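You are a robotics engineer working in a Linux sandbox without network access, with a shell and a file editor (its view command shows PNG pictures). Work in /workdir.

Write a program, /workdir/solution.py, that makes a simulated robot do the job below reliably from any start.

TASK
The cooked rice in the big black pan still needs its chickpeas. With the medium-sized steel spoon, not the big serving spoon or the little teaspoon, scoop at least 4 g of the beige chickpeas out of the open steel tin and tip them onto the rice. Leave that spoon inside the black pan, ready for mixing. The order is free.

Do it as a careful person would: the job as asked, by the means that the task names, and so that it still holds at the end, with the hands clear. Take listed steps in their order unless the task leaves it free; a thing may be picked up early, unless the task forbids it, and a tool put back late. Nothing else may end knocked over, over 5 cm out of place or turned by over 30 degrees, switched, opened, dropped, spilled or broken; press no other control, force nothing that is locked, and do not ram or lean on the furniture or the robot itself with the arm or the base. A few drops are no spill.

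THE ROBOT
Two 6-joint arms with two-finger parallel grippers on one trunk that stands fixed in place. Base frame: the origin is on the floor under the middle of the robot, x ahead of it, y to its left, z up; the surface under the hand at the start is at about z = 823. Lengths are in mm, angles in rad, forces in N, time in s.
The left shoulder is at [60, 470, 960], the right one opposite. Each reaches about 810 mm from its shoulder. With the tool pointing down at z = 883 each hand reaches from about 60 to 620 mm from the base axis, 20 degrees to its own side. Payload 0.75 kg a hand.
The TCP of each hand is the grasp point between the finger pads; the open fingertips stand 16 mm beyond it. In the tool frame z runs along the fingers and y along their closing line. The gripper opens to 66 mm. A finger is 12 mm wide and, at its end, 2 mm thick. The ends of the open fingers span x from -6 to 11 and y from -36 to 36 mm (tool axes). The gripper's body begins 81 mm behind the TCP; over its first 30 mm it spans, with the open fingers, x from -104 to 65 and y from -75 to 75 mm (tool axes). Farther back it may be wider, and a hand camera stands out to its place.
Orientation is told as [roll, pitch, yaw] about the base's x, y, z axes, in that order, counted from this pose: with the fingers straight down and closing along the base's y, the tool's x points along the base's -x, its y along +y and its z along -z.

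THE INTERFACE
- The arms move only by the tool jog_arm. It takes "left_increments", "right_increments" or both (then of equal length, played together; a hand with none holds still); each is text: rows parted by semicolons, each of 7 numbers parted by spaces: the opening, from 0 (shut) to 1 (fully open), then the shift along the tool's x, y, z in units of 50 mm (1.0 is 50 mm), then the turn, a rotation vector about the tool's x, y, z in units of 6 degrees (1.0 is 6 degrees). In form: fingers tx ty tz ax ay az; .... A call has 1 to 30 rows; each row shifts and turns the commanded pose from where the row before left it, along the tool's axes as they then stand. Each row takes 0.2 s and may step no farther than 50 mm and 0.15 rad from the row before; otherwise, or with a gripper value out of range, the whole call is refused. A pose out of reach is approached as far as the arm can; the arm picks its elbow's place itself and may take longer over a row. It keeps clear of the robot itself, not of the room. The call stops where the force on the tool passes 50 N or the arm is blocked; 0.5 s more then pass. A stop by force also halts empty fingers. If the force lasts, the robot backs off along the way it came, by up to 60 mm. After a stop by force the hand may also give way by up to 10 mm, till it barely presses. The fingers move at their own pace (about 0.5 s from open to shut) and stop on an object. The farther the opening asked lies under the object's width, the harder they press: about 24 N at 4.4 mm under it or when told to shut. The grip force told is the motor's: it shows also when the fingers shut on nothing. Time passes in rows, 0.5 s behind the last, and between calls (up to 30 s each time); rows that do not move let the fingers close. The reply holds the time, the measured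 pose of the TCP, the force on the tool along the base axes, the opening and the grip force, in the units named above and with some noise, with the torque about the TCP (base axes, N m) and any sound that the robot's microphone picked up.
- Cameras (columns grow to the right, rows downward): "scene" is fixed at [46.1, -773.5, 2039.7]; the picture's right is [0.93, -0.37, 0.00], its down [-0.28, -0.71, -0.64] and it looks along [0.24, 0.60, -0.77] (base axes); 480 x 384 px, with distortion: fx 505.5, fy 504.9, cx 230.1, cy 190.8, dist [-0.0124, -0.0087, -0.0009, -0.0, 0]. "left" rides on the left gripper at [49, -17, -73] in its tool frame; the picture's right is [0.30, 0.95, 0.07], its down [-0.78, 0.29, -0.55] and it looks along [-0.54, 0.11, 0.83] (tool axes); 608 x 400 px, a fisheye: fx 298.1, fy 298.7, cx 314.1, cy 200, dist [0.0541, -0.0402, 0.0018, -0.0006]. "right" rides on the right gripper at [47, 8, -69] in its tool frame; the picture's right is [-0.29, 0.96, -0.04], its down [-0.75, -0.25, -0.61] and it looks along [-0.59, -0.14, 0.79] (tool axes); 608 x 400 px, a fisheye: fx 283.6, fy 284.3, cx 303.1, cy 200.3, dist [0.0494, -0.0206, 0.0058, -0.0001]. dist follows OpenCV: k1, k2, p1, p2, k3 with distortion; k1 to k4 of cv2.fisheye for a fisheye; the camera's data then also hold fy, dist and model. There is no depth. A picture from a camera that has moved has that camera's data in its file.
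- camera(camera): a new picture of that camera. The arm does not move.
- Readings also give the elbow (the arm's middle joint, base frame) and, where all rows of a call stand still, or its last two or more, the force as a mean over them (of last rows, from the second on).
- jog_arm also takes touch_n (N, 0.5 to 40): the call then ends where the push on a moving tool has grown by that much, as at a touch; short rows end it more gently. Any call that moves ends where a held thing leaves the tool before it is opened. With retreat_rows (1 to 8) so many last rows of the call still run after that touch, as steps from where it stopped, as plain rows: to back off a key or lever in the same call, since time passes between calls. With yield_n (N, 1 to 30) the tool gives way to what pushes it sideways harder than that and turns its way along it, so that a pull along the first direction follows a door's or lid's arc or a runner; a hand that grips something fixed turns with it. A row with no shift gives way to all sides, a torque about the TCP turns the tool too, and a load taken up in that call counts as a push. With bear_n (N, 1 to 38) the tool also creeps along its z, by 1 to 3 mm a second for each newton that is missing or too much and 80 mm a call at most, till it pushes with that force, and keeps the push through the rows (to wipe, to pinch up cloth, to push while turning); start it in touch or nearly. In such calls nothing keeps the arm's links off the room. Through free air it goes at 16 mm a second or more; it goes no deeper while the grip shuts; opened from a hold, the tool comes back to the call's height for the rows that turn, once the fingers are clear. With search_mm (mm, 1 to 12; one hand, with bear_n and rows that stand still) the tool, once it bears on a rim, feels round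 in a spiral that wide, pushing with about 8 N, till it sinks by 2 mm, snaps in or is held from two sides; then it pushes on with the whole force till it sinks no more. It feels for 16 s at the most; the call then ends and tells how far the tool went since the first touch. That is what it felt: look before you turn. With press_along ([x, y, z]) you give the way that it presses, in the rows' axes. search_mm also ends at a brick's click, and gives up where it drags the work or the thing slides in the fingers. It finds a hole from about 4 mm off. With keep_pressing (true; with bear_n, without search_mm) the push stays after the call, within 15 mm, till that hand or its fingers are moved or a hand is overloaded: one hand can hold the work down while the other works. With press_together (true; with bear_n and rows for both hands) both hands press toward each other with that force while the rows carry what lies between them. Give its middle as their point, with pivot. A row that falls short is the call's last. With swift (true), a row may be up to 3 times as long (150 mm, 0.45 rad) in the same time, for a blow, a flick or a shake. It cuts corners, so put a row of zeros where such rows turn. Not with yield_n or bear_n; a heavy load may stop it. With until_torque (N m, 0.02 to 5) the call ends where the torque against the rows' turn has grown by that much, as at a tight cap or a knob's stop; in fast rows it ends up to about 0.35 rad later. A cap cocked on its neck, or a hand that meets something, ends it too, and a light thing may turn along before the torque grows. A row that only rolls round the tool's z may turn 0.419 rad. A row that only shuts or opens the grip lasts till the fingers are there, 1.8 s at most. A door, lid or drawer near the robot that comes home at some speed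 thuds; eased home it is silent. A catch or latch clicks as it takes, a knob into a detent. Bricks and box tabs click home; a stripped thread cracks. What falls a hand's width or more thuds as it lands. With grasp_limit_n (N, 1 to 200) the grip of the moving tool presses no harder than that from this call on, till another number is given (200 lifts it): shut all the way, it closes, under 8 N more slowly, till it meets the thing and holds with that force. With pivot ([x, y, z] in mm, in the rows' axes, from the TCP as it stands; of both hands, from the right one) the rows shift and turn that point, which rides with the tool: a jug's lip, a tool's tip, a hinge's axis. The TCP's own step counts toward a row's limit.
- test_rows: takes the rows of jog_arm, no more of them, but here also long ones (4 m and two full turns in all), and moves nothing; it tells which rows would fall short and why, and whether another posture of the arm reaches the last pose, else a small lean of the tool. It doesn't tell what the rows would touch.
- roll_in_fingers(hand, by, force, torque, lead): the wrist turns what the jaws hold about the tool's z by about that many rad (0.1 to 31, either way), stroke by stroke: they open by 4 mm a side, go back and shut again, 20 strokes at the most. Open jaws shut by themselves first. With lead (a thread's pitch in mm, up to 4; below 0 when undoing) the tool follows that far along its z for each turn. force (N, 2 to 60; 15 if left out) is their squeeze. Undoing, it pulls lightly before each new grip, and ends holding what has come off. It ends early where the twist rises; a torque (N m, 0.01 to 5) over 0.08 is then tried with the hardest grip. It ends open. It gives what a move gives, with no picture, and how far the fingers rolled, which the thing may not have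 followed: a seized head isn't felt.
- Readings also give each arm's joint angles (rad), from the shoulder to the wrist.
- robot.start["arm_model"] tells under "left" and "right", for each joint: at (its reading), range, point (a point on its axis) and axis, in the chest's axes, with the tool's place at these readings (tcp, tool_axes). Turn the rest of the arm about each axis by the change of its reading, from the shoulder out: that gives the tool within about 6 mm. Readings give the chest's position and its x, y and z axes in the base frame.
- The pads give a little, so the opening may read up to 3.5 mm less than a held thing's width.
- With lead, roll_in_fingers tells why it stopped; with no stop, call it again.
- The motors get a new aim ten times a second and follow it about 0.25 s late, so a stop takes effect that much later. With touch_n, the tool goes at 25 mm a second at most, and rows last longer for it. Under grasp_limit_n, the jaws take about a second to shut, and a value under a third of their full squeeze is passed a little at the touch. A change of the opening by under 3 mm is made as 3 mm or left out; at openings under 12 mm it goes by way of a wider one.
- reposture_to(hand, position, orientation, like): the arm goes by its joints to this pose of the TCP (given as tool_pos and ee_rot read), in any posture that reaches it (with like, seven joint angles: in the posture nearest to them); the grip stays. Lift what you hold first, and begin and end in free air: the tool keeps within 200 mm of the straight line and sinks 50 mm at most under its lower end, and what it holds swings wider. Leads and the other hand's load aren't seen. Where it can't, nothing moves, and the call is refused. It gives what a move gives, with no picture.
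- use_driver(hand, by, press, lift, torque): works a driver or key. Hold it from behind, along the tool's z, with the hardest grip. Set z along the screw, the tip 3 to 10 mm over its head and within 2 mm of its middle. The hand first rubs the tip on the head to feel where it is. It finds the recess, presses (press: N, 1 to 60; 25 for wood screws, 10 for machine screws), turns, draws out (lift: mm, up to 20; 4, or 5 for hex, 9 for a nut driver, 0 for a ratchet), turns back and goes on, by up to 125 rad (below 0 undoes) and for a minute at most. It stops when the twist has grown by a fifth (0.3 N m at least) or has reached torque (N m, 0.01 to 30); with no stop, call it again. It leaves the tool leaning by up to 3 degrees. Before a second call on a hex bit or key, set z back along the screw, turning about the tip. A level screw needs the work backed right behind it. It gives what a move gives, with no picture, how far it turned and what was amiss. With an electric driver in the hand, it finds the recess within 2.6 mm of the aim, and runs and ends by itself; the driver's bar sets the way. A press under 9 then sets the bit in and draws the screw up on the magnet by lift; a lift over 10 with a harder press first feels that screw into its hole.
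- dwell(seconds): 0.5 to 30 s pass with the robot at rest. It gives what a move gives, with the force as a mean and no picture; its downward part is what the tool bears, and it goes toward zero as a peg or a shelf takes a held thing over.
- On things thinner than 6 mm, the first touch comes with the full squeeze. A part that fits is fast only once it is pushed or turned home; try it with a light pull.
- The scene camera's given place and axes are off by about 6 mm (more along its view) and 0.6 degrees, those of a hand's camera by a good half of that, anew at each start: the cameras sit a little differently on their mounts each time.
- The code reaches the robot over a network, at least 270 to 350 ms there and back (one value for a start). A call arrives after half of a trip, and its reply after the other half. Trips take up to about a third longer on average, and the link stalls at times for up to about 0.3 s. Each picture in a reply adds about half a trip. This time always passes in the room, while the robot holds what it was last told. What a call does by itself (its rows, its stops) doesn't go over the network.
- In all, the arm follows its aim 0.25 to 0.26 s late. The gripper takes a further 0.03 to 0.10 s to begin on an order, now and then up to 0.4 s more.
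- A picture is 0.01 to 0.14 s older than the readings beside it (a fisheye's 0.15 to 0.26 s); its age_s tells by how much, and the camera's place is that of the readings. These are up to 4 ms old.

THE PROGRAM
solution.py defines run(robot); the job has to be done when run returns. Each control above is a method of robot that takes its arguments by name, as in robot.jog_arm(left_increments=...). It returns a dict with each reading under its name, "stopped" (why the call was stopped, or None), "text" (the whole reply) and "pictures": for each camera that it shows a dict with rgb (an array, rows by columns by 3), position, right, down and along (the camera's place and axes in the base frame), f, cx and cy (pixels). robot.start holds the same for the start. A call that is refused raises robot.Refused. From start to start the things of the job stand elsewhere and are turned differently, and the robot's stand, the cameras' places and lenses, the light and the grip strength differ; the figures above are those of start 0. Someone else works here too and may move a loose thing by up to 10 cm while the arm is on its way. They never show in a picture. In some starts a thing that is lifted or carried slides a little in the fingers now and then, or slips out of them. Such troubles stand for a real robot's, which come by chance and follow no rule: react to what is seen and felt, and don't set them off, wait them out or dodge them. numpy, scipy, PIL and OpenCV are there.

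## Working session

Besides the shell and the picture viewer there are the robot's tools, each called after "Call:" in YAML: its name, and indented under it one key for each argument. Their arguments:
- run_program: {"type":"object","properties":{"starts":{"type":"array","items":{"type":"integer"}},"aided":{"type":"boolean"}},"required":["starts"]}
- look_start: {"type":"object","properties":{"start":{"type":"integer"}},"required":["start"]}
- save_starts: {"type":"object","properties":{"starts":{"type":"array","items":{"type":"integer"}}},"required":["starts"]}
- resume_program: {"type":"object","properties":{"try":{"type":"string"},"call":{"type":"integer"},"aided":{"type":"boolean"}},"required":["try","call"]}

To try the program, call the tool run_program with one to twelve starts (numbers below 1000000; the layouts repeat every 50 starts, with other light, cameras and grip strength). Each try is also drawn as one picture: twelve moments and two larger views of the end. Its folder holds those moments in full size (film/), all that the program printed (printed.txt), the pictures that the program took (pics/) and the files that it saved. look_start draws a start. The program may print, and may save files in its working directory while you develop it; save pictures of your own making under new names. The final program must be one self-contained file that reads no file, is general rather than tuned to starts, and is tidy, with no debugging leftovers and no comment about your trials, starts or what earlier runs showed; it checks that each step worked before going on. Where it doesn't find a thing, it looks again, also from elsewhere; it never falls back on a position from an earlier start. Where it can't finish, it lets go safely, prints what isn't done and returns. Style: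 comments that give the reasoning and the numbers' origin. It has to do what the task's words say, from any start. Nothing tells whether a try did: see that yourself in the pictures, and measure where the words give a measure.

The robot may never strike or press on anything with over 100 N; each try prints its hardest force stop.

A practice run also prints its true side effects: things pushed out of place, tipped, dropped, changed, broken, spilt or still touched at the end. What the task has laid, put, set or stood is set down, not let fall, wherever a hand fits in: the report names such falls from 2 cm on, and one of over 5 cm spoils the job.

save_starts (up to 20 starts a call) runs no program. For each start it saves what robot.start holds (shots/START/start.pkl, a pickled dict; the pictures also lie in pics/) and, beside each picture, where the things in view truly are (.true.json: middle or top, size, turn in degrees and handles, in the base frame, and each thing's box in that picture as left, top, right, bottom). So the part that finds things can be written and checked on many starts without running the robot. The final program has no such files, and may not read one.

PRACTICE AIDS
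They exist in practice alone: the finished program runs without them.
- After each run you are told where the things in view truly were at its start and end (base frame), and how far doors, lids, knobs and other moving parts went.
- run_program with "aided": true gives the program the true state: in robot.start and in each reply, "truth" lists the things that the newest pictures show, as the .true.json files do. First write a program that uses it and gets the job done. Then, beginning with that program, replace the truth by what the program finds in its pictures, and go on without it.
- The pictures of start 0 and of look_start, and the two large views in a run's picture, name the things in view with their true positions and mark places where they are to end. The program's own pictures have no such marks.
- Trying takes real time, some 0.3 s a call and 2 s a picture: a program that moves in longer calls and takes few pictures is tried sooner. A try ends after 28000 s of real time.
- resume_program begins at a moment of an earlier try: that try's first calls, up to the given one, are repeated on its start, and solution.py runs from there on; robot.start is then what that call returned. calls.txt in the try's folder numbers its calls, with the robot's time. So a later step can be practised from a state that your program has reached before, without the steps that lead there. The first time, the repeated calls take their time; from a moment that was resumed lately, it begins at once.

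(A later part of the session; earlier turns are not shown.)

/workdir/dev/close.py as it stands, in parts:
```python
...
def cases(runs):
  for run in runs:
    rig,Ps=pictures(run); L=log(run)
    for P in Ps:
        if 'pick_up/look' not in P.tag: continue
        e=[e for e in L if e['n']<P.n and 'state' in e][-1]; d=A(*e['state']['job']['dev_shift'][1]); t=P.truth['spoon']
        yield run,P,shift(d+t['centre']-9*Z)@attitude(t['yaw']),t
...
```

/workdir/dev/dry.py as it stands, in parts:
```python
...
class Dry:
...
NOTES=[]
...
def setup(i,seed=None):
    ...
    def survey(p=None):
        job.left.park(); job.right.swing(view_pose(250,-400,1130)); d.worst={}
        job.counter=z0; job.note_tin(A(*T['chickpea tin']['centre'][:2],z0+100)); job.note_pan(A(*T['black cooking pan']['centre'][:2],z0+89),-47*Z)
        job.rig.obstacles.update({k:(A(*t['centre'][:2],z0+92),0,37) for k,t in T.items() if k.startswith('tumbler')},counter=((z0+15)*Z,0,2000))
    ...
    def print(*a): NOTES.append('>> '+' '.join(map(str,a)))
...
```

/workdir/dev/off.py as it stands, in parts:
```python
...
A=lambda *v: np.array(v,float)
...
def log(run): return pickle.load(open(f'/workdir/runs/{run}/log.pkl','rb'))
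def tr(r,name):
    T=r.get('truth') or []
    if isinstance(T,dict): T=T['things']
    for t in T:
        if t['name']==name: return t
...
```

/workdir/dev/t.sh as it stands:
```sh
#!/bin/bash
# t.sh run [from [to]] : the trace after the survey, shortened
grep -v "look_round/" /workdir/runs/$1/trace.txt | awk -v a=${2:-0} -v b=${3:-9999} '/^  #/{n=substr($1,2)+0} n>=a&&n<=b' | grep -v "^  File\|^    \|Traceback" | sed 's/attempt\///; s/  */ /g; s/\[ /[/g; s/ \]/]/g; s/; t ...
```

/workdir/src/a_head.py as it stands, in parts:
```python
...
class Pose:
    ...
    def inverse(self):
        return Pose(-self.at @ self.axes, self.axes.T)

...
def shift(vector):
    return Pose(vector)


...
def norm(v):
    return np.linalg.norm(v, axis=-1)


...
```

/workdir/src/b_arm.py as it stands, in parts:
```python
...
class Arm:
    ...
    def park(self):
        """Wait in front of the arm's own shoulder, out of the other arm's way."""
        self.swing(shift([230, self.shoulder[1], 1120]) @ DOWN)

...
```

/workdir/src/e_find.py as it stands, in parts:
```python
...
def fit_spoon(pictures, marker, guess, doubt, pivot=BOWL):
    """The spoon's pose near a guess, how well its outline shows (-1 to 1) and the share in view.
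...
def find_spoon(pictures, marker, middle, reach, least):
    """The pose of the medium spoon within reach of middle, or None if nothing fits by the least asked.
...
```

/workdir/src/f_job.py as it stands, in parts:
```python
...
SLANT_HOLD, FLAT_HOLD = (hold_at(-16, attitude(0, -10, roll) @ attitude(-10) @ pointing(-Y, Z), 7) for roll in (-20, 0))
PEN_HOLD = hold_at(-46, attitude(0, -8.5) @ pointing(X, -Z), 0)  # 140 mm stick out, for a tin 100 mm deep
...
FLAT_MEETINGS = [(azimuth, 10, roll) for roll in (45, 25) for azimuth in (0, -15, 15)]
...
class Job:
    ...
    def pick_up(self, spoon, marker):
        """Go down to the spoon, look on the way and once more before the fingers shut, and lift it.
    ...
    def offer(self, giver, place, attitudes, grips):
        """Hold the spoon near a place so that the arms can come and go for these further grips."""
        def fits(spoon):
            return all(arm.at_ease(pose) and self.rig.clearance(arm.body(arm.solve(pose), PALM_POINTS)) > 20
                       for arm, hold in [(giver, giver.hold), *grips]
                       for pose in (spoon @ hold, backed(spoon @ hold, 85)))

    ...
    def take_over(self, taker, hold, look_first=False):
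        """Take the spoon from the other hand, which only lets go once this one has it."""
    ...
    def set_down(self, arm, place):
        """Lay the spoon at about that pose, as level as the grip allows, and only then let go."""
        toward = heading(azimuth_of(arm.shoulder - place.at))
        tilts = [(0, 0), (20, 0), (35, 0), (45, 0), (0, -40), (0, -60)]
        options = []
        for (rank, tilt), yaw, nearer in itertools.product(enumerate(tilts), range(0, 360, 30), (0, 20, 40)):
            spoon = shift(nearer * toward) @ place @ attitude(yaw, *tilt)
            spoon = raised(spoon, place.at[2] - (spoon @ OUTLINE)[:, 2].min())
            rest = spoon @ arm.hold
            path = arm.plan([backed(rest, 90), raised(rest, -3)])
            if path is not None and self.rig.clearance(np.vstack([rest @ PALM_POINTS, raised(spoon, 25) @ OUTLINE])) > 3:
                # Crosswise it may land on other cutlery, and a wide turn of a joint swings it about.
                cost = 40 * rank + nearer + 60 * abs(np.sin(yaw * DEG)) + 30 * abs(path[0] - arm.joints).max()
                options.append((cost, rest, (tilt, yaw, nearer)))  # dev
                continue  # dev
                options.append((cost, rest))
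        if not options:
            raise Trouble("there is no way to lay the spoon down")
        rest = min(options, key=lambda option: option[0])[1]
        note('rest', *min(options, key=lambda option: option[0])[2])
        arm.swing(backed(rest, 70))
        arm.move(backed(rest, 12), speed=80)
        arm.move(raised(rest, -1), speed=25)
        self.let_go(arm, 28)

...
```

```bash
cd /workdir; dev/t.sh 038_start27 0 78
```

```text
counter 817 tin [518.5 -61. 917.] rice [516. 232. 858.] 41.0 [array([622., -48., 909.]), array([640., -154., 909.])]
spot (array([434.2, -249.1, 817.3]), array([-35.4, 0.3, 0.9])) 0.79 1.0 [0.45, 0.48]
hold right [0. 0. 180.]
frame shift [-3.5 0. 0.]
 #51 t133 R fetch_spoon/pick_up/swing p[448.4 -262.8 968.1] err[-0.5 -0.4 -1.3] op66.0/66.0 F[-15 -8 -3]
 #52 t136 R fetch_spoon/pick_up/move p[447.3 -260.2 888.2] err[-2. 1. -1.2] op66.0/40.0 F[-4 -2 3] | c[47.3 6.9 62.9] h[20.7 7.3 63.] y-36 t3
 #53 cam right fetch_spoon/pick_up/look
close [8.6 -6.6 0.] [-0. 0. 0.2] 0.26 0.84
 #54 t139 R fetch_spoon/pick_up/move p[452.4 -270.5 839.8] err[-0.3 0.3 0.6] op66.0/28.0 F[4 4 6] | c[46.2 1.2 14.7] h[19.6 1.7 14.7] y-36 t4
 #55 cam right fetch_spoon/pick_up/look
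close [5.9 -0.7 0.] [-0. -0. -1.7] 0.38 0.85
 #56 t141 R fetch_spoon/pick_up/move p[457.3 -276.9 839.4] err[0.6 -1.7 0.2] op66.0/28.0 F[-15 -6 1] | c[38.4 -2.4 14.3] h[11.8 -1. 14.4] y-36 t4
 #57 t142 R fetch_spoon/pick_up/move p[455.1 -273.6 839.] err[-1.6 1.6 -0.2] op66.0/28.0 F[-14 -9 0] | c[42.2 -1. 13.8] h[15.6 0.3 13.9] y-36 t4
 #58 t143 R fetch_spoon/pick_up/move p[457.1 -276. 838.4] err[0.4 -0.8 -0.8] op66.0/28.0 F[-8 -4 2] | c[39.2 -1.4 13.3] h[12.5 -0.4 13.4] y-36 t4
 #59 cam right fetch_spoon/pick_up/look
close [2.8 -0.4 0.] [-0. 0. 0.1] 0.41 0.85
 #60 t145 R pick_up/shut_on_spoon/grip p[457.1 -276. 838.4] op66.0/9.1 F[-12 -6 2] | c[38.9 0. 12.2] h[12.3 1. 13.4] y-35 t4
 #61 t148 R fetch_spoon/pick_up/move p[455.5 -278.2 966.9] err[-0.6 -1. -2.3] op66.0/9.1 F[-2 -1 -10] | c[40.7 0.7 12.4] h[13.5 1.2 12.7] y-36 t5
meeting [-120. 30. 0.] [-0. 10. 25.] 267
 #62 t152 R take_like_a_pen/offer/swing p[416.8 -120.9 1036.5] err[-1.4 -1.5 -2.] op66.0/9.1 F[-16 -12 -7] | c[38.2 0.2 12.] h[11.9 1.3 12.1] y1 t30
 #63 t158 L take_like_a_pen/take_over/swing p[398.5 -28.8 1037.2] err[-0.8 -0.1 -0.7] op44.0/9.1 F[-14 12 0] | c[74.2 -10.5 72.3] h[49.1 -6.7 79.3] y1 t30
 #64 t161 L take_like_a_pen/take_over/move p[378.3 -106.1 1032.6] err[-1.1 -0.3 0.5] op44.0/9.1 F[-15 16 0] | c[74.8 -12. -7.9] h[49.7 -8.2 -0.7] y1 t30
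 #65 t162 L take_over/shut_on_spoon/grip p[379.5 -106.5 1024.6] op1.8/9.0 F[-13 16 1] | c[74.3 3. -8.2] h[47.8 4. -2.6] y-2 t10
 #66 t163 R take_over/let_go/grip p[417.1 -119.8 1037.6] op1.7/43.9 F[-1 -2 2] | c[37.9 -0. 5.6] h[11.1 1.3 9.1] y-2 t9
 #67 t166 R take_over/let_go/move p[430. -153.5 1108.9] err[-0.1 0.3 0.] op1.7/43.9 F[-21 -12 -13] | c[37.9 0.2 85.5] h[11. 1.1 88.1] y-2 t8
 #68 cam right take_like_a_pen/review_hold/look
review [9.3 5.1 0.] [-0. 0. 5.1] 0.33 0.82
 #69 t173 R take_like_a_pen/take_over/swing p[262.7 -112.4 1028.9] err[-0.6 -0.6 0.4] op1.7/43.9 F[0 3 6]
 #70 t176 R take_like_a_pen/take_over/move p[342.4 -109.8 1024.7] err[-0.8 0.7 0.4] op1.7/43.9 F[-5 -14 2] | c[8.6 -8.2 110.7] h[7. -8.6 83.7] y-2 t8
 #71 t177 R take_over/shut_on_spoon/grip p[342.6 -109. 1025.3] op1.7/0.0 F[-2 -13 2] | c[9.4 -7.3 110.5] h[7.9 -6.9 84.5] y-2 t8
>> Trouble: the right fingers shut on nothing.
 #72 t178 R free_hands/grip p[342.6 -108.3 1024.1] op1.7/28.0 F[-3 -11 3] | c[10.3 -8.7 110.4] h[8.7 -8.2 84.4] y-2 t8
 #73 t181 R free_hands/move p[261.6 -111.7 1029.3] err[-1.1 -1. -0.1] op1.7/28.0 F[2 14 -5]
 #74 t186 R free_hands/park/swing p[230.1 -470.3 1118.4] err[0.1 -0.3 -1.6] op1.7/28.0 F[1 2 -7]
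>> Trouble: there is no way to lay the spoon down.
 #75 t187 R free_hands/grip p[230.3 -470.1 1119.] op1.7/28.0 F[2 1 -8]
 #76 t190 R free_hands/move p[231.2 -471.9 1197.5] err[1.3 -1.6 -1.] op1.7/28.0 F[-7 0 -14]
 #77 t192 R free_hands/park/swing p[229.7 -470.1 1119.] err[-0.3 -0.1 -1.] op1.7/28.0 F[9 1 10]
>> Trouble: there is no way to lay the spoon down.
 #78 t193 R free_hands/grip p[230.3 -470.1 1118.4] op1.7/28.0 F[10 1 10]
```

View /workdir/runs/038_start27/film.png

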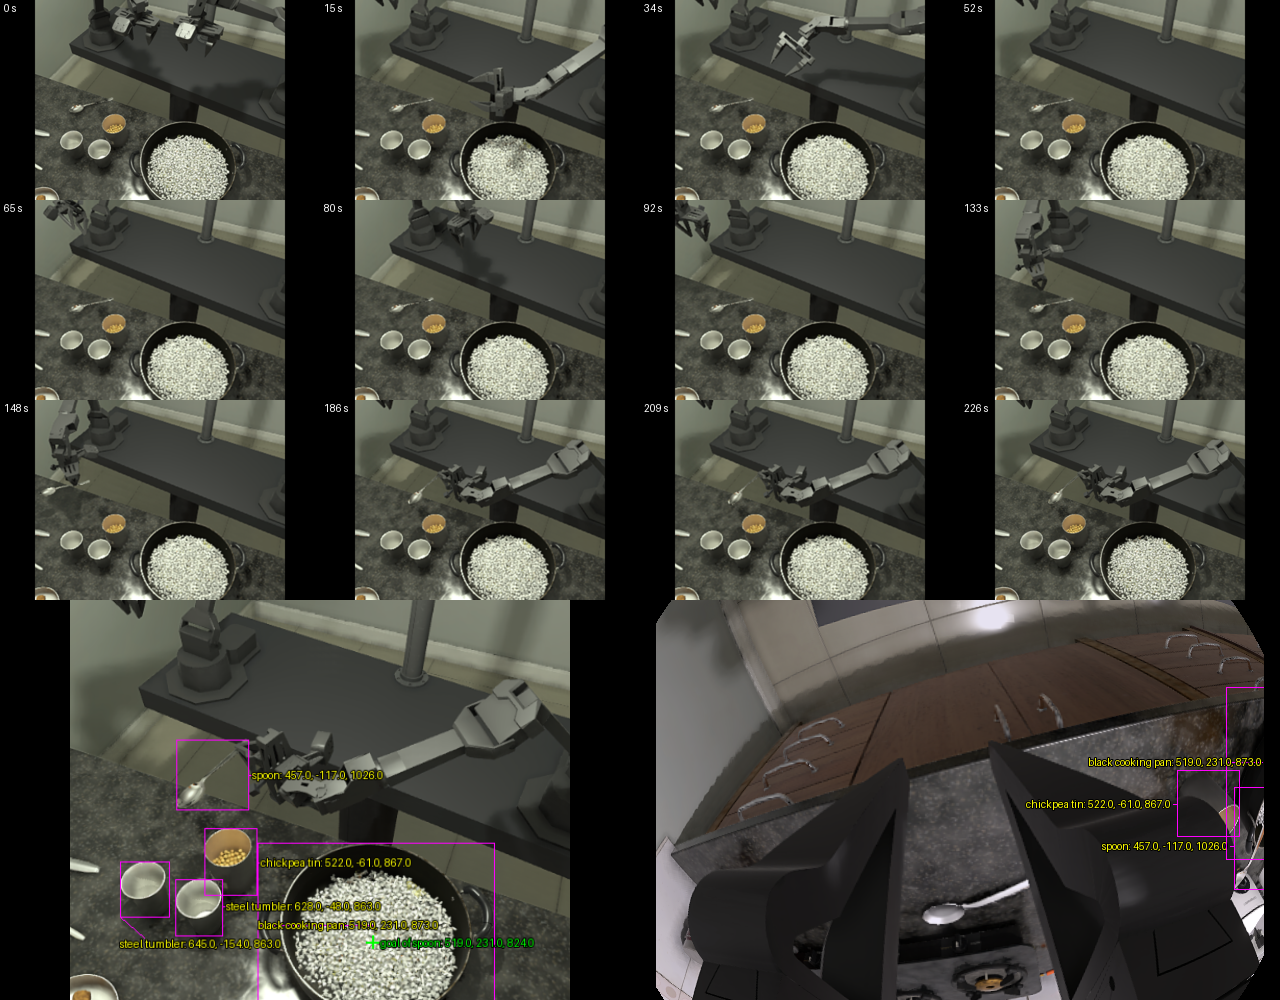

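```bash
cd /workdir; for r in $(ls runs | grep "^03[0138]"); do dev/t.sh $r | grep -A1 "pick_up/shut_on_spoon/grip" | grep -v "^--" | sed "s/.* op/op/; s/ F\[[^]]*\]//; s/ h\[[^]]*\]//" | tr '\n' ' ' | sed "s/^/$r /"; echo; done; cat dev/close.py; cat dev/off.py
```

```text
030_start2 op66.0/4.6 | c[-22.7 -1. 12.9] y-165 t1 op66.0/4.6 | c[-22.8 -1.4 11.4] y-165 t4 
030_start3 op66.0/5.1 | c[-25.7 0.3 12.2] y7 t13 op66.0/5.1 | c[-26.4 -0.2 11.5] y8 t14 
031_start11 op66.0/3.6 | c[-17.1 -1.7 8.8] y-32 t6 op66.0/3.6 | c[-17.3 -1.4 9.] y-31 t6 
031_start12 op66.0/3.9 | c[-17.8 -0.1 12.] y97 t6 op66.0/3.9 | c[-19. -0. 11.9] y99 t6 
031_start13 op66.0/3.4 | c[-18.1 0.4 14.3] y-90 t4 op66.0/3.4 | c[-19.1 -1.1 14.7] y-88 t4 
031_start14 op65.9/4.0 | c[-19.8 1.3 12.2] y88 t4 op65.9/3.8 | c[-19.5 1.6 12.] y87 t4 
031_start15 op66.0/3.6 | c[-17.2 -1.3 11.4] y70 t4 op66.0/3.6 | c[-15.8 -1.7 11.7] y70 t4 
031_start4 op66.0/3.5 | c[-21.1 1.2 10.] y168 t7 op66.0/3.5 | c[-20.9 0.1 10.1] y169 t7 
031_start5 op66.1/4.2 | c[-21.8 -0.2 12.6] y-150 t7 op66.1/4.2 | c[-23.1 -1.3 12.3] y-151 t7 
031_start6 op65.9/5.2 | c[27.8 0.8 12.8] y118 t5 op65.9/5.2 | c[28.4 -0.5 12.8] y118 t5 
031_start8 op66.0/3.6 | c[-17.6 2.3 12.1] y113 t2 op66.0/3.6 | c[-16.4 2. 12.7] y114 t2 
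031_start9 op66.0/4.3 | c[-19.2 0.5 11.7] y-141 t15 op66.0/4.3 | c[-19.7 -0.2 11.] y-140 t15 
033_start16 op66.0/4.0 | c[-19. -0.2 11.6] y106 t2 op66.0/4.0 | c[-19.3 -0.6 12.1] y105 t1 
033_start17 op65.9/4.2 | c[-21.7 -0.2 11.6] y154 t2 op65.9/4.2 | c[-23.4 0.6 11.2] y155 t2 
033_start18 op66.0/5.0 | c[-17.1 0.6 12.6] y9 t2 op66.0/5.0 | c[-17.1 0.7 13.1] y10 t1 

033_start20 op66.0/4.2 | c[-17.1 1.1 11.4] y-171 t3 op66.0/4.2 | c[-16.7 0.8 11.3] y-171 t4 
033_start21 op66.0/6.3 | c[-23.2 -1.4 8.3] y-11 t9 op66.0/0.0 | c[-33.4 -4.3 89.5] y-10 t5 STOP stopped in row 8 (right hand): the held thing left the tool op66.0/4.0 | c[-18.4 -0.4 10.5] y-10 t9 op66.0/4.0 | c[-17.7 -0.9 10.9] y-10 t9 
033_start22 op66.0/0.0 | c[-18.5 -6. 2.9] y12 t89 >> Trouble: the right fingers shut on nothing. op66.0/4.0 | c[24. 1.5 11.5] y20 t11 op66.0/3.8 | c[23.4 1.9 10.5] y21 t12 
033_start23 op65.9/5.2 | c[-16.2 0.6 14.1] y-143 t1 op65.9/5.2 | c[-15.9 0.3 14.5] y-142 t1 op65.9/4.3 | c[-18.9 -2.1 12.9] y98 t7 op65.9/4.3 | c[-18.3 -2. 13.1] y98 t7 
033_start25 op66.1/3.6 | c[-17. -0. 10.8] y-3 t3 op66.1/3.9 | c[-17.2 -0.3 4.2] y-5 t15 
033_start29 op65.9/4.3 | c[-22.1 1.1 11.7] y-130 t4 op65.9/4.3 | c[-21.9 0.3 11.8] y-130 t4 
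033_start35 op66.0/4.1 | c[-16.7 -2.4 10.7] y164 t8 op66.0/4.1 | c[-17.2 -2.1 10.1] y164 t9 
033_start8 op66.0/3.8 | c[-21.4 2.9 12.3] y113 t1 op66.0/3.8 | c[-21. 2.6 12.2] y112 t1 
038_start0 op66.0/5.5 | c[-20.9 -1.5 13.] y168 t2 op66.0/5.5 | c[-21.2 -1.9 13.3] y168 t2 
038_start1 op66.0/5.5 | c[-19.2 -4. 16.3] y103 t3 op66.0/5.5 | c[-21. -2.4 15.4] y103 t3 
038_start10 op65.9/5.0 | c[25.9 2.3 13.5] y21 t15 op65.9/5.0 | c[25.8 1.5 13.5] y21 t14 
038_start24 op66.0/5.3 | c[-19.7 -1.1 13.9] y-92 t5 op66.0/5.3 | c[-20. -0.2 14.3] y-92 t5 
038_start26 op66.0/5.8 | c[27.7 1.1 14.] y25 t3 op66.0/0.0 STOP stopped in row 10 (right hand): the held thing left the tool op66.0/5.3 | c[26. 0.8 13.6] y23 t15 op66.0/5.3 | c[25.8 1. 13.4] y26 t15 
038_start27 op66.0/9.1 | c[38.9 0. 12.2] y-35 t4 op66.0/9.1 | c[40.7 0.7 12.4] y-36 t5 
038_start28 op66.1/5.2 | c[-17.4 -2.2 13.8] y93 t3 op66.1/5.2 | c[-17.3 -1.9 13.1] y93 t3 
038_start30 op66.1/5.2 | c[-19. -0.7 5.4] y-58 t7 op66.1/5.2 | c[-18.7 -0.6 5.8] y-58 t7 
038_start31 op66.0/5.0 | c[-13.9 -1.9 14.6] y106 t1 op66.0/5.0 | c[-15.7 -1.9 14.4] y106 t1 
038_start32 op66.1/5.7 | c[-22.1 2.2 14.4] y-96 t2 op66.1/5.7 | c[-21.6 2. 14.9] y-96 t2 
038_start33 op66.0/5.4 | c[-19.4 0.3 15.2] y-168 t6 op66.0/5.3 | c[-16.7 0.5 15.6] y-167 t5 
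038_start7 op66.0/4.8 | c[-15.7 -1.2 13.4] y-73 t10 op66.0/4.4 | c[-15.3 -1.9 12.9] y-74 t17 
# close.py: close looks before the pick, against the truth
exec(open('/workdir/dev/off.py').read())
def cases(runs):
  for run in runs:
    rig,Ps=pictures(run); L=log(run)
    for P in Ps:
        if 'pick_up/look' not in P.tag: continue
        e=[e for e in L if e['n']<P.n and 'state' in e][-1]; d=A(*e['state']['job']['dev_shift'][1]); t=P.truth['spoon']
        yield run,P,shift(d+t['centre']-9*Z)@attitude(t['yaw']),t
if __name__=='__main__':
    ims=[]
    for run,P,T,t in cases(sys.argv[2:]):
        F,c,sh=fit_spoon([P],brightness,T,(3,3,0,0,0,1.5))
        if c<float(sys.argv[1]): print(run,P.n,t['tilt'],round(c,2),round(sh,2),(T.inverse@F).at); ims.append(draw(P,T,text=f'{run} #{P.n} {c:.2f}')[:,100:510])
    sheet(ims[::max(1,len(ims)//6)][:6],3)
# offline helpers
import sys,glob,pickle,json,os
_src=''.join(open(f).read() for f in sorted(glob.glob('/workdir/src/*.py')))
exec(compile(_src,'src','exec'))
np.set_printoptions(precision=1,suppress=True,linewidth=200)
A=lambda *v: np.array(v,float)
class Fake:
    def __init__(s,i): s.start=pickle.load(open(f'/workdir/shots/{i}/start.pkl','rb'))
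def things(i):
    T={}
    for c in ['scene','left','right']:
        for t in json.load(open(f'/workdir/shots/{i}/pics/000_{c}.true.json'))['things']: T[t['name'] if t['name']!='steel tumbler' else 'tumbler%d'%t['centre'][0]]=t
    return T
def log(run): return pickle.load(open(f'/workdir/runs/{run}/log.pkl','rb'))
def tr(r,name):
    T=r.get('truth') or []
    if isinstance(T,dict): T=T['things']
    for t in T:
        if t['name']==name: return t
def pictures(run,cal='last'):
    """rig and the Picture objects of a run, with the run's last calibration"""
    L=log(run); rig=Rig(type('F',(),dict(start=L[0]['r']))); out=[]
    for e in L:
        for k,v in e.get('cal',{}).items(): a=getattr(rig,k); a.offset,a.mount,a.stand=v[0],v[1],Pose(*v[2:])
    T={}
    for e in L:
        t=e['r'].get('truth') or []
        for x in (t['things'] if isinstance(t,dict) else t): T[x['name']]=x
        if e['kind']=='camera' and e['kw']['camera']!='scene':
            s=e['kw']['camera']; rig.reading=e['reading']; P=Picture(e['r']['pictures'][s],getattr(rig,s)); P.n=e['n']; P.tag=e['tag']; P.truth=dict(T); P.e=e; out.append(P)
    if run.startswith('015'):
        f=f'/workdir/runs/{run}/cal.pkl'
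        if not os.path.exists(f): print('cal',calibrate((rig.left,rig.right),out[:20])); pickle.dump([(a.offset,a.mount,a.stand.at,a.stand.axes) for a in (rig.left,rig.right)],open(f,'wb'))
        for a,v in zip((rig.left,rig.right),pickle.load(open(f,'rb'))): a.offset,a.mount,a.stand=v[0],v[1],Pose(*v[2:])
        for P in out: P.place()
    return rig,out
def draw(P,*poses,text=''):
    im=cv2.resize(P.rgb[...,::-1].astype(np.uint8),None,fx=1,fy=1)
    for pose,c in zip(poses,[(0,255,0),(0,0,255),(255,255,0)]):
        for p in P.project(pose@OUTLINE): cv2.circle(im,tuple((p*16).astype(int).clip(-99999,99999).tolist()),12,c,-1,cv2.LINE_AA,4)
    cv2.putText(im,text,(4,392),0,0.5,(0,255,255),1); return im
def sheet(ims,cols=3,scale=1,out='/tmp/m.png'):
    ims=list(ims)
    while len(ims)%cols: ims.append(ims[0]*0)
    cv2.imwrite(out,cv2.resize(np.vstack([np.hstack(ims[i:i+cols]) for i in range(0,len(ims),cols)]),None,fx=scale,fy=scale,interpolation=cv2.INTER_AREA))
```

```bash
cd /workdir; cat > dev/close2.py <<'E'
exec(open('/workdir/dev/close.py').read().split("if __name__")[0])
import time
prev=None
for run,P,T,t in cases(sys.argv[1:]):
    h=P.tool.at[2]-T.at[2]
    if h<45: continue
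    t0=time.time(); fits=[fit_spoon([P],brightness,T@shift(a*X),(6,2,0,0,0,1.5)) for a in range(-100,101,20)]
    off=[(T.inverse@f[0].at)[0] for f in fits]
    good=max([f[1] for f,o in zip(fits,off) if abs(o)<12],default=-1); bad=max([(round(f[1],2),round(o),round(f[2],2)) for f,o in zip(fits,off) if abs(o)>=12])
    print(run,P.n,round(h),t['tilt'],'good',round(good,2),round(float(fits[5][2]),2),'bad',*bad,'<<<' if bad[0]>good-0.1 else '',round(time.time()-t0,1))
E
export OMP_NUM_THREADS=1; python dev/close2.py $(ls runs | grep "^03[01]") > /tmp/c1.txt & python dev/close2.py $(ls runs | grep "^03[38]") > /tmp/c2.txt; wait; cat /tmp/c1.txt /tmp/c2.txt
```

```text
030_start2 53 72 0 good 0.86 0.84 bad 0.53 41 0.54  0.4
030_start3 53 71 14 good 0.98 0.51 bad 0.85 37 0.33  0.4
030_start3 82 71 14 good 0.79 0.91 bad 0.63 32 0.63  0.4
031_start11 53 72 0 good 0.87 0.93 bad 0.65 17 0.74  0.4
031_start12 53 71 0 good 0.85 0.9 bad 0.81 22 0.71 <<< 0.4
031_start13 53 71 0 good 0.86 0.9 bad 0.73 15 0.71  0.4
031_start14 53 73 0 good 0.95 0.81 bad 0.85 23 0.6 <<< 0.4
031_start15 53 70 0 good 0.92 0.88 bad 0.77 18 0.71  0.4
031_start4 53 71 1 good 0.91 0.25 bad 0.77 94 0.26  0.4
031_start4 82 70 0 good 0.94 0.82 bad 0.82 26 0.62  0.4
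031_start5 53 72 0 good 0.49 0.84 bad 0.53 34 0.53 <<< 0.4
031_start6 53 72 0 good 0.82 0.56 bad 0.56 35 0.76  0.4
031_start8 53 72 0 good 0.91 0.88 bad 0.77 21 0.7  0.4
031_start9 53 70 17 good 0.88 0.51 bad 0.67 18 0.44  0.4
031_start9 82 71 17 good 0.77 0.84 bad 0.63 27 0.65  0.4
033_start16 53 70 0 good 0.89 0.87 bad 0.8 27 0.68 <<< 0.5
033_start17 53 72 0 good 0.83 0.93 bad 0.78 28 0.74 <<< 0.4
033_start18 53 71 0 good 0.86 0.88 bad 0.8 16 0.68 <<< 0.4
033_start19 53 71 17 good 0.3 0.35 bad 0.28 -18 0.26 <<< 0.4
033_start19 82 71 14 good 0.73 0.87 bad 0.66 -13 1.0 <<< 0.4
033_start19 113 71 14 good 0.77 0.87 bad 0.67 -14 1.0  0.4
033_start19 144 73 14 good 0.75 0.87 bad 0.55 37 0.57  0.4
033_start19 180 73 14 good 0.79 0.87 bad 0.7 -13 1.0 <<< 0.4
033_start19 209 70 14 good 0.75 0.87 bad 0.63 12 0.68  0.4
033_start19 238 70 14 good 0.74 0.87 bad 0.63 -15 1.0  0.4
033_start19 267 70 14 good 0.74 0.87 bad 0.62 -15 1.0  0.4
033_start20 53 70 0 good 0.92 0.85 bad 0.81 24 0.65  0.4
033_start21 53 70 5 good 0.87 0.91 bad 0.76 23 0.72  0.4
033_start21 90 72 5 good 0.91 0.91 bad 0.59 28 0.62  0.4
033_start22 53 72 17 good 0.73 0.44 bad 0.65 -81 0.08 <<< 0.4
033_start22 82 69 17 good 0.54 1.0 bad 0.61 26 0.78 <<< 0.4
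033_start22 111 70 17 good 0.68 1.0 bad 0.58 28 0.77 <<< 0.4
033_start22 138 70 17 good 0.51 1.0 bad 0.58 27 0.78 <<< 0.4
033_start22 171 70 17 good 0.67 1.0 bad 0.55 29 0.78  0.4
033_start22 199 70 17 good 0.86 0.68 bad 0.51 35 0.9  0.4
033_start23 53 72 0 good 0.83 0.87 bad 0.66 22 0.68  0.4
033_start23 132 72 4 good 0.89 0.87 bad 0.82 22 0.68 <<< 0.4
033_start25 53 71 0 good 0.98 0.78 bad 0.85 18 0.57  0.4
033_start29 53 72 4 good 1.0 0.32 bad 0.98 20 0.32 <<< 0.4
033_start29 82 72 0 good 0.71 0.8 bad 0.61 34 0.6  0.4
033_start35 53 70 0 good 0.87 0.85 bad 0.77 22 0.66  0.4
033_start8 53 72 0 good 0.95 0.95 bad 0.56 -31 0.96  0.4
033_start8 82 72 0 good 0.88 0.89 bad 0.81 24 0.71 <<< 0.4
038_start0 53 74 0 good 0.89 0.88 bad 0.78 25 0.69  0.4
038_start1 53 74 0 good 0.91 0.76 bad 0.87 25 0.56 <<< 0.4
038_start10 54 74 17 good 0.8 0.43 bad 0.9 -105 0.04 <<< 0.4
038_start10 84 72 17 good 0.87 0.67 bad 0.42 34 0.89  0.4
038_start24 53 72 0 good 0.51 0.79 bad 0.44 54 0.49 <<< 0.4
038_start24 85 72 0 good 0.66 0.81 bad 0.49 29 0.6  0.4
038_start26 53 73 0 good 0.82 0.68 bad 0.5 33 0.87  0.4
038_start26 91 72 17 good 0.79 0.68 bad 0.47 -93 0.19  0.4
038_start27 53 72 4 good 0.89 0.47 bad 0.95 79 0.07 <<< 0.3
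038_start28 53 74 0 good 0.9 0.87 bad 0.83 27 0.68 <<< 0.3
038_start30 53 67 0 good 0.71 0.91 bad 0.63 -24 1.0 <<< 0.4
038_start31 53 74 0 good 0.92 0.79 bad 0.85 25 0.59 <<< 0.4
038_start32 53 72 0 good 0.79 0.88 bad 0.67 19 0.68  0.4
038_start33 53 73 0 good 0.51 0.87 bad 0.67 30 0.68 <<< 0.4
038_start7 53 74 0 good 0.95 0.84 bad 0.8 30 0.65  0.4
```

```bash
cd /workdir; cat > dev/when.py <<'E'
exec(open('/workdir/dev/off.py').read())
for run in sys.argv[1:]:
    last=None
    for e in log(run):
        t=tr(e['r'],'spoon')
        if 'shut_on' in e['tag']: break
        if t:
            c=A(*t['centre'])
            if last is not None and norm(c-last[0])>8: print(run,'between',last[1],last[2],'and',e['n'],e['tag'],c-last[0],round(t['yaw']-last[3]))
            last=(c,e['n'],e['tag'],t['yaw'])
E
python dev/when.py $(ls runs | grep "^03[0138]")
```

```text
030_start3 between 51 fetch_spoon/pick_up/swing and 52 fetch_spoon/pick_up/move [ 56. -79.   0.] -2
031_start4 between 51 fetch_spoon/pick_up/swing and 52 fetch_spoon/pick_up/move [52. 37.  0.] 4
031_start9 between 51 fetch_spoon/pick_up/swing and 52 fetch_spoon/pick_up/move [  1. -28.   0.] 1
031_start9 between 52 fetch_spoon/pick_up/move and 53 fetch_spoon/pick_up/look [  0. -32.   0.] 0
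033_start19 between 52 fetch_spoon/pick_up/move and 53 fetch_spoon/pick_up/look [64. 29.  1.] 6
033_start22 between 51 fetch_spoon/pick_up/swing and 52 fetch_spoon/pick_up/move [-32. -92.   0.] 4
033_start29 between 51 fetch_spoon/pick_up/swing and 52 fetch_spoon/pick_up/move [  0. -74.   0.] 0
033_start8 between 51 fetch_spoon/pick_up/swing and 52 fetch_spoon/pick_up/move [ 16. -49.   0.] 0
038_start10 between 52 fetch_spoon/pick_up/swing and 53 fetch_spoon/pick_up/move [ 11. -65.   0.] 4
038_start27 between 51 fetch_spoon/pick_up/swing and 52 fetch_spoon/pick_up/move [ 48. -42.   0.] 0
038_start27 between 52 fetch_spoon/pick_up/move and 53 fetch_spoon/pick_up/look [ 7. -6.  0.] 0
```

```bash
cd /workdir; for r in $(ls runs | grep "^03[38]"); do echo -n "$r "; grep "^close\|^>> Tr" runs/$r/trace.txt | sed 's/\] *\[[^]]*\]/]/; s/  */ /g; s/ -\?0\. *\]/]/; s/close//; s/>> Trouble:.*/T;/' | tr '\n' ' ' | cut -c1-200; echo; done | grep -v "^$"
cat > dev/down.py <<'E'
exec(open('/workdir/dev/dry.py').read().split("if __name__")[0])
for i in eval(sys.argv[1]):
    job,d=setup(i); job.survey(); S=find_spoon(); job.free_place=S; job.pick_up(S,brightness); left,right=job.arms
    job.offer(right, [job.pan[0], -140, job.counter + 205], FLAT_MEETINGS,[(left, SLANT_HOLD), (right, SLANT_HOLD @ FLAT_HOLD.inverse @ PEN_HOLD)])
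    job.take_over(left,SLANT_HOLD); right.park(); out=[]
    for arm,hold in ((left,FLAT_HOLD),(right,PEN_HOLD)):
        arm.hold=hold; arm.swing=lambda p:None; arm.move=lambda *p,**k:None; job.let_go=lambda *a:None
        for place in (shift(job.rice),S):
            try: job.set_down(arm,place); out.append(NOTES[-1])
            except Trouble: out.append('NONE')
    print(i,' | '.join(out))
E
export OMP_NUM_THREADS=1; python dev/down.py "range(20)" > /tmp/c1.txt & python dev/down.py "range(20,40)" > /tmp/c2.txt; wait; cat /tmp/c1.txt /tmp/c2.txt
```

```text
033_start16  [ 0.5 -0.1] 0.95 0.87  [-2.4 0.6] 0.94 0.87 
033_start17  [-0.2 -1.5] 0.86 0.91  [ 2.4 -0.3] 0.9 0.9  [-4.1 0.9] 0.86 0.9 
033_start18  [-1.6 0.5] 0.86 0.88  [ 0.8 -0.2] 0.88 0.87 
033_start19  [ 0. -1.3] 0.14 0.88 T;  [ 1.4 -0.5] 0.83 0.87  [-1.2 -0.7] 0.44 0.87 T;  [ 2.1 -0.4] 0.82 0.87  [ 0.3 2.2] 0.49 0.87  [-0.7 -3.2] 0.33 0.87 T;  [ 1. -2.6] 0.85 0.87  [0.1 1.9] 0.49 0.87  [-2. -1.3] 
033_start20  [-2.1 0.] 0.89 0.85  [ 0.3 -0.6] 0.88 0.64 
033_start21  [ 0. -1.3] 0.85 0.91  [ 2.6 -0.7] 0.8 0.89  [-2.9 1.1] 0.91 0.9 T;  [ 0.3 -0.5] 0.88 0.91  [-0.5 0.8] 0.97 0.88 
033_start22  [4.8 4.6] 0.24 1.0 T;  [-1.5 -1.3] 0.42 1.0 T;  [-0.7 -1.5] 0.43 1.0 T;  [-1.7 -1.3] 0.6 1.0  [2. 3.9] 0.37 0.94 T;  [-0. -1.1] 0.53 1.0  [1.6 1.5] 0.66 0.93 T;  [0.3 0.1] 0.84 0.69  [-0.9 0.1] 0.8 0
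033_start23  [0. 1.7] 0.77 0.87  [-1.5 -1.] 0.89 0.87  [2.4 0.1] 0.87 0.84 T;  [-2.6 -0.3] 0.93 0.86  [1.7 0.2] 0.97 0.87 
033_start25  [-2.2 0.1] 0.98 0.78  [-0.5 -0.2] 0.95 0.81 
033_start29  [-9.1 5.4] 0.14 0.79 T;  [-1.6 -0.4] 0.71 0.79  [1.9 2.2] 0.68 0.79  [-3.2 0.2] 0.6 0.82 
033_start35  [-0.5 -0.8] 0.85 0.87  [-1.5 0.5] 0.94 0.86 
033_start8  [-46.7 4.1] 0.83 0.88 T;  [-0.7 -0.4] 0.89 0.88  [ 0.6 -0.4] 0.93 0.88 
038_start0  [2.9 0.9] 0.81 0.87  [-3.1 -1.3] 0.9 0.87  [0.4 0.2] 0.93 0.87 
038_start1  [ 0.7 -0.4] 0.96 0.75  [-1.2 -0.4] 0.98 0.79 
038_start10  [-0.2 4.1] 0.04 0.88 T;  [-0.2 -0.6] 0.85 0.69  [-1.4 1.1] 0.65 0.56 
038_start24  [-0.3 -0.5] 0.46 0.79  [5.9 1.] 0.17 0.81 T;  [-0.2 -0.4] 0.72 0.79  [-0.1 -0.1] 0.44 0.81 
038_start26  [ 0.9 -1.7] 0.85 0.66  [3.1 1.9] 0.87 0.57  [-0.7 0.3] 0.83 0.57 T;  [1.3 0.3] 0.81 0.67  [ 1.5 -2.4] 0.54 0.57 
038_start27  [ 8.6 -6.6] 0.26 0.84  [ 5.9 -0.7] 0.38 0.85  [ 2.8 -0.4] 0.41 0.85 T; T; T; T; T; T; T; T; T; 
038_start28  [-2.1 -0.8] 0.89 0.85  [-0.7 -0.3] 0.91 0.87 
038_start30  [-2. -1.1] 0.7 0.91  [-0.3 -0.1] 0.86 0.9 
038_start31  [-1.3 -0.7] 0.94 0.79  [-0.5 0.5] 0.96 0.82  [-0.2 0.2] 0.95 0.82 
038_start32  [ 0.9 0.6] 0.78 0.88  [5.3 1.2] 0.63 0.87  [0.1 0.1] 0.69 0.88 
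038_start33  [-0.6 -0.2] 0.73 0.87  [ 1.1 -1.3] 0.51 0.87  [-0.1 0.5] 0.75 0.87 
038_start7  [-2.5 -0.8] 0.96 0.85  [0.3 0.5] 0.95 0.85 
0 NONE | NONE | NONE | rest (35, 0) 180 0
1 NONE | NONE | rest (45, 0) 30 0 | rest (35, 0) 180 20
2 NONE | NONE | rest (45, 0) 0 0 | rest (35, 0) 180 0
3 NONE | NONE | rest (45, 0) 0 0 | rest (45, 0) 0 0
4 NONE | NONE | NONE | rest (35, 0) 180 0
5 NONE | NONE | NONE | rest (35, 0) 150 0
6 NONE | NONE | rest (45, 0) 60 40 | rest (35, 0) 0 0
7 NONE | NONE | rest (45, 0) 30 20 | rest (35, 0) 180 0
8 NONE | NONE | rest (45, 0) 0 20 | rest (35, 0) 0 0
9 NONE | NONE | rest (45, 0) 30 0 | rest (35, 0) 180 0
10 NONE | NONE | rest (45, 0) 30 20 | rest (35, 0) 0 0
11 NONE | NONE | rest (45, 0) 30 0 | rest (35, 0) 0 0
12 NONE | NONE | rest (45, 0) 30 0 | rest (35, 0) 0 0
13 NONE | NONE | rest (45, 0) 30 40 | rest (35, 0) 180 0
14 NONE | NONE | rest (45, 0) 30 0 | rest (35, 0) 0 0
15 NONE | NONE | rest (45, 0) 30 0 | rest (35, 0) 0 0
16 NONE | NONE | rest (45, 0) 30 0 | rest (35, 0) 0 0
17 NONE | NONE | NONE | rest (35, 0) 180 0
18 NONE | NONE | NONE | rest (35, 0) 0 0
19 NONE | NONE | rest (45, 0) 60 0 | rest (35, 0) 180 0
20 NONE | NONE | rest (45, 0) 0 20 | rest (35, 0) 180 0
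21 NONE | NONE | rest (45, 0) 30 0 | rest (35, 0) 0 0
22 NONE | NONE | rest (45, 0) 30 0 | rest (35, 0) 0 0
23 NONE | NONE | NONE | rest (35, 0) 150 0
24 NONE | NONE | rest (45, 0) 30 20 | rest (35, 0) 180 0
25 NONE | NONE | rest (45, 0) 30 20 | rest (35, 0) 0 0
26 NONE | NONE | rest (45, 0) 30 0 | rest (35, 0) 330 0
27 NONE | NONE | NONE | rest (35, 0) 0 0
28 NONE | NONE | rest (45, 0) 30 0 | rest (35, 0) 0 0
29 NONE | NONE | rest (45, 0) 30 0 | rest (35, 0) 180 0
30 NONE | NONE | rest (45, 0) 0 20 | rest (35, 0) 0 0
31 NONE | NONE | rest (45, 0) 30 0 | rest (35, 0) 180 0
32 NONE | NONE | rest (45, 0) 60 0 | rest (35, 0) 180 0
33 NONE | NONE | rest (45, 0) 60 40 | rest (35, 0) 180 0
34 NONE | NONE | rest (45, 0) 60 40 | rest (35, 0) 330 0
35 NONE | NONE | rest (45, 0) 30 40 | rest (35, 0) 180 0
36 NONE | NONE | rest (45, 0) 30 0 | rest (35, 0) 0 0
37 NONE | NONE | rest (45, 0) 30 0 | rest (35, 0) 180 0
38 NONE | NONE | rest (45, 0) 30 0 | rest (35, 0) 0 0
39 NONE | NONE | rest (45, 0) 30 0 | rest (35, 0) 30 0
```

```bash
cd /workdir; sed -i 's/(0, -40), (0, -60)\]/(0, 40), (0, 55), (0, 65)]/' src/f_job.py; export OMP_NUM_THREADS=1; python dev/down.py "range(20)" > /tmp/c1.txt & python dev/down.py "range(20,40)" > /tmp/c2.txt; wait; cat /tmp/c1.txt /tmp/c2.txt | cut -d'|' -f1,2 | sed 's/rest //g' | paste - - - -; python dev/close.py 0.56 038_start24 038_start33 038_start26
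```

```text
0 (0, 55) 0 0 | (0, 55) 240 20 	1 (0, 55) 330 0 | NONE 	2 (0, 55) 330 20 | NONE 	3 (0, 55) 0 0 | NONE 
4 (0, 55) 0 0 | (0, 55) 240 0 	5 (0, 55) 150 0 | NONE 	6 (0, 55) 60 0 | NONE 	7 (0, 55) 0 20 | NONE 
8 (0, 55) 330 0 | NONE 	9 (0, 55) 330 0 | NONE 	10 (0, 55) 0 0 | NONE 	11 (0, 55) 330 0 | NONE 
12 (0, 55) 30 0 | NONE 	13 (0, 55) 0 0 | NONE 	14 (0, 55) 330 20 | NONE 	15 (0, 55) 330 0 | NONE 
16 (0, 55) 30 0 | NONE 	17 (0, 55) 0 0 | (0, 55) 240 20 	18 (0, 55) 0 20 | NONE 	19 (0, 55) 0 0 | NONE 
20 (0, 55) 330 0 | NONE 	21 (0, 55) 30 0 | NONE 	22 (0, 55) 330 20 | NONE 	23 (0, 55) 150 0 | NONE 
24 (0, 55) 0 20 | (0, 55) 180 20 	25 (0, 55) 30 0 | NONE 	26 (0, 65) 0 0 | NONE 	27 (0, 55) 0 0 | NONE 
28 (0, 55) 330 40 | NONE 	29 (0, 55) 120 0 | NONE 	30 (0, 55) 330 0 | NONE 	31 (0, 55) 330 0 | NONE 
32 (0, 55) 0 0 | NONE 	33 (0, 55) 0 0 | NONE 	34 (0, 55) 30 0 | NONE 	35 (0, 55) 30 0 | NONE 
36 (0, 55) 330 0 | NONE 	37 (0, 55) 330 0 | NONE 	38 (0, 55) 30 0 | NONE 	39 (0, 55) 330 0 | NONE 
038_start24 56 0 0.44 0.81 [ 0.1 -3.2  0. ]
038_start24 89 0 0.48 0.81 [-0.4 -1.3  0. ]
```

View /tmp/m.png

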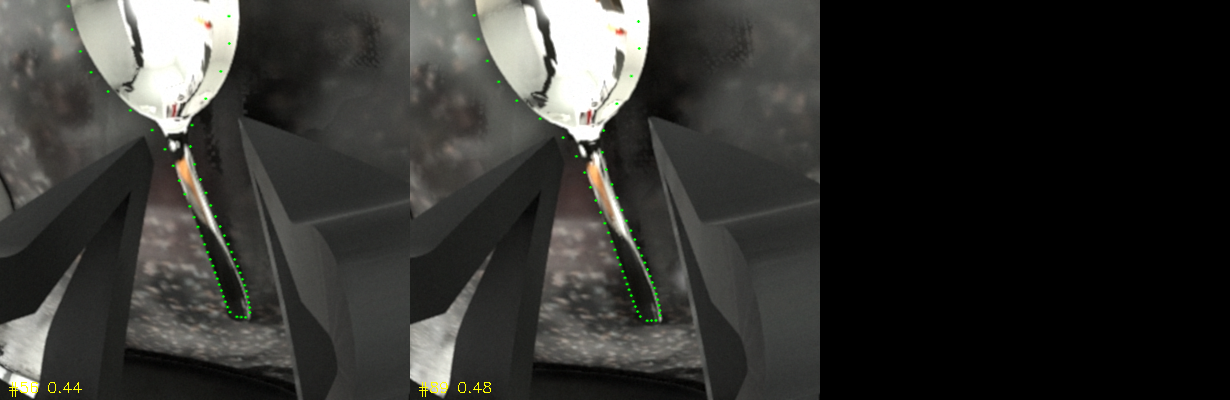

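```bash
cd /workdir; grep "^spot" runs/038_*/trace.txt | sed 's/runs.038_//; s/.trace.txt//; s/array//g; s/  */ /g'; dev/t.sh 038_start24 50 58;  grep "^review\|^steel\|^tin seen\|^rest" runs/038_*/trace.txt | sed 's/runs.038_start//; s/.trace.txt//; s/  */ /g' | awk -F: '{if($1!=p) printf "\n%s", $1; p=$1; printf " |%s", $2}'
```

```text
start0:spot (([ 406. , -157. , 822.9]), ([166.7, 0.9, -4.6])) 0.84 1.0 [0.53, 0.55]
start0:spot (([474. , 328. , 866.1]), ([51.1, 0.1, -4.5])) 0.62 1.0 [0.34, 0.44]
start1:spot (([ 288.2, -340.7, 824.4]), ([103.2, 1.4, -3.7])) 0.89 1.0 [0.56, 0.56]
start1:spot (([442.2, 138.3, 864.2]), ([ 27.6, 0.2, -18.9])) 0.61 1.0 [0.42, 0.46]
start10:spot (([ 331.3, -268.2, 813.6]), ([16.5, 0.6, -8.8])) 0.86 1.0 [0.56, 0.57]
start10:spot (([ 341.7, -331.8, 813.2]), ([20.8, 0.2, 6.3])) 0.9 1.0 [0.55, 0.56]
start10:spot (([415.8, 200. , 857.2]), ([41.6, 0.2, -0.4])) 0.68 1.0 [0.43, 0.47]
start24:spot (([ 378.9, -132. , 813.3]), ([-91.1, 1.3, 7.8])) 0.75 1.0 [0.52, 0.53]
start24:spot (([ 377.7, -133.5, 813.2]), ([-91.8, 1.2, 2.4])) 0.76 1.0 [0.53, 0.53]
start24:spot (([477.9, 181.9, 853.4]), ([73.5, -0.6, 3.8])) 0.64 0.9494485 [0.39, 0.45]
start26:spot (([ 395.4, -346.5, 828.5]), ([25.6, 0.5, -5.8])) 0.89 1.0 [0.54, 0.56]
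start26:spot (([ 392.6, -339.4, 828.5]), ([23.4, 0.5, 7.7])) 0.9 1.0 [0.54, 0.56]
start26:spot (([410. , 132. , 870.2]), ([32.5, 0.2, -9.2])) 0.55 1.0 [0.34, 0.39]
start27:spot (([ 434.2, -249.1, 817.3]), ([-35.4, 0.3, 0.9])) 0.79 1.0 [0.45, 0.48]
start28:spot (([ 467.2, -293.4, 818.8]), ([93.8, 0.8, -5.6])) 0.88 1.0 [0.53, 0.53]
start28:spot (([497.4, 154.5, 859.7]), ([69.2, -3.1, -3.7])) 0.69 1.0 [0.35, 0.41]
start30:spot (([ 293.6, -243.5, 815.8]), ([-59.2, -0.2, -1.2])) 0.84 1.0 [0.51, 0.53]
start30:spot (([451.2, 88.1, 856.3]), ([63.9, 0.3, 0.4])) 0.77 0.90579045 [0.34, 0.37]
start31:spot (([ 340.9, -283.9, 814.2]), ([106. , 1.2, -4. ])) 0.9 1.0 [0.56, 0.56]
start31:spot (([417.7, 143.4, 850.9]), ([38.8, 0.8, -5.5])) 0.69 1.0 [0.37, 0.44]
start32:spot (([ 482.9, -290.4, 822.3]), ([-94.6, 0.3, 0.5])) 0.87 1.0 [0.53, 0.53]
start32:spot (([471. , 198.3, 865.4]), ([30.2, 0.4, 3.8])) 0.61 1.0 [0.38, 0.49]
start33:spot (([ 505.2, -188.7, 816.3]), ([-166.9, 1.3, 2.7])) 0.68 1.0 [0.58, 0.58]
start33:spot (([426.7, 272.2, 859.2]), ([43.8, 1.2, -7.3])) 0.66 1.0 [0.39, 0.43]
start7:spot (([ 285.9, -263.2, 817.8]), ([-74.4, -0.2, -2. ])) 0.85 1.0 [0.55, 0.55]
start7:spot (([440.4, 190. , 861.4]), ([ 46.2, 0.4, -16.9])) 0.65 1.0 [0.4, 0.43]
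 #51 t129 R fetch_spoon/pick_up/swing p[357.1 -154.8 965.5] err[-0.7 -0.9 1.9] op66.0/66.0 F[-10 -11 -1]
 #52 t132 R fetch_spoon/pick_up/move p[369. -152.3 884.1] err[0.3 0.1 -0.3] op66.0/40.0 F[1 4 7] | c[-18.3 -0.5 64.2] h[-44.3 -1.1 64.7] y-92 t0
 #53 cam right fetch_spoon/pick_up/look
close [-0.3 -0.5 0.] [0. -0. 0.5] 0.46 0.79
 #54 t134 R fetch_spoon/pick_up/move p[376.4 -152.1 835.5] err[1.2 -1. 0.6] op66.0/28.1 F[2 3 6] | c[-18.9 0.2 14.9] h[-44.9 -0.5 15.5] y-92 t0
 #55 t136 R fetch_spoon/pick_up/move p[374.4 -151.4 834.7] err[-0.8 -0.3 -0.1] op66.0/28.1 F[2 2 6] | c[-18.2 -1.9 14.6] h[-44.2 -2.3 15.2] y-92 t0
 #56 cam right fetch_spoon/pick_up/look
close [5.9 1. 0.] [-0. -0. 1.] 0.17 0.81
>> Trouble: the spoon is no longer where it was.
 #57 t137 L free_hands/grip p[232. 466.3 1118.1] op66.0/28.1 F[10 -1 7]
 #58 t140 L free_hands/move p[230.6 468.2 1197.6] err[-1.1 1.4 -0.6] op66.0/28.1 F[-7 0 -12]
 |review [ 1.9 -0.1 0. ] [-0. -0. 0.5] 0.84 0.87 |tin seen [0. 1.5 0. ] |steel 242 [-13.5 1.5 16.5] |review [-1.8 -1.4 -0. ] [-0. -0. -2.9] 0.75 1.0 |rest (0, 0) 0 0
1 |review [ 1.8 -0.4 0. ] [0. 0. 0.2] 0.81 0.75 |tin seen [ 0. -3. 0.] |steel 314 [-36. -4.5 15. ] |review [ -2.8 -17.6 0. ] [-0. 0. -9.1] 0.54 1.0 |rest (0, 0) 0 0
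10 |review [-4.1 0.1 0. ] [-0. -0. -0.4] 0.76 0.71 |tin seen [0. 1.5 0. ] |steel 229 [-12. 1.5 15.9] |review [ 4.4 -22.5 0. ] [ -0. 0. -13.3] 0.63 1.0 |rest (0, 0) 0 0
24 |review [-3.7 1. -0. ] [-0. -0. -1.7] 0.81 0.76 |tin seen [ 0. -1.5 0. ] |steel 274 [-34.5 -3. 15. ] |review [0.4 1.1 0. ] [0. 0. 2.1] 0.55 1.0 |rest (0, 0) 0 0
26 |review [0.1 0.9 0. ] [0. 0. 0.4] 0.72 0.68 |tin seen [ 0. -1.5 0. ] |steel 257 [-30. -13.5 1.5] |review [ -0.1 -17.3 0. ] [ 0. -0. -8.2] 0.61 1.0 |rest (0, 0) 0 0
27 |review [9.3 5.1 0. ] [-0. 0. 5.1] 0.33 0.82
28 |review [ 2.3 -1.6 0. ] [ 0. 0. -3.1] 0.85 0.87 |tin seen [-1.5 1.5 0. ] |steel 247 [-13.5 1.5 16.5] |review [-3.1 -2.7 0. ] [-0. -0. -4.6] 0.61 1.0 |rest (0, 0) 0 20
30 |review [ 2.3 -0.4 0. ] [0. 0. 1.9] 0.83 0.9 |tin seen [0. 0. 0.] |steel 261 [-16.5 0. 15. ] |review [ 2.8 -3.7 0. ] [ 0. 0. -4.2] 0.55 0.94 |rest (0, 0) 0 0
31 |review [ 4.6 -0.9 0. ] [ 0. -0. 1.1] 0.84 0.78 |tin seen [-1.5 -4.5 0. ] |steel 283 [-37.5 -4.5 13.5] |review [-6.8 2.8 0. ] [0. 0. 1.] 0.64 1.0 |rest (0, 0) 0 0
32 |review [1.1 2.3 0. ] [-0. 0. -0.4] 0.79 0.88 |tin seen [0. 0. 0.] |steel 250 [-30. -15. 0.] |review [ 3.6 -17.2 0. ] [ 0. -0. -6.5] 0.63 1.0 |rest (0, 0) 0 0
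33 |review [3. 1.8 0. ] [ 0. -0. 0.1] 0.78 0.85 |tin seen [-1.5 0. 0. ] |steel 236 [-15. -1.5 13.5] |review [ 3.7 -14.2 -0. ] [ 0. 0. -11.8] 0.61 1.0 |rest (0, 0) 0 0
7 |review [2.6 3.5 0. ] [-0. 0. 2.1] 0.79 0.85 |tin seen [0. 1.5 0. ] |steel 216 [-10.5 3. 16.5] |review [1.3 0.8 0. ] [0. 0. 5.6] 0.72 0.91 |rest (0, 0) 0 0
```

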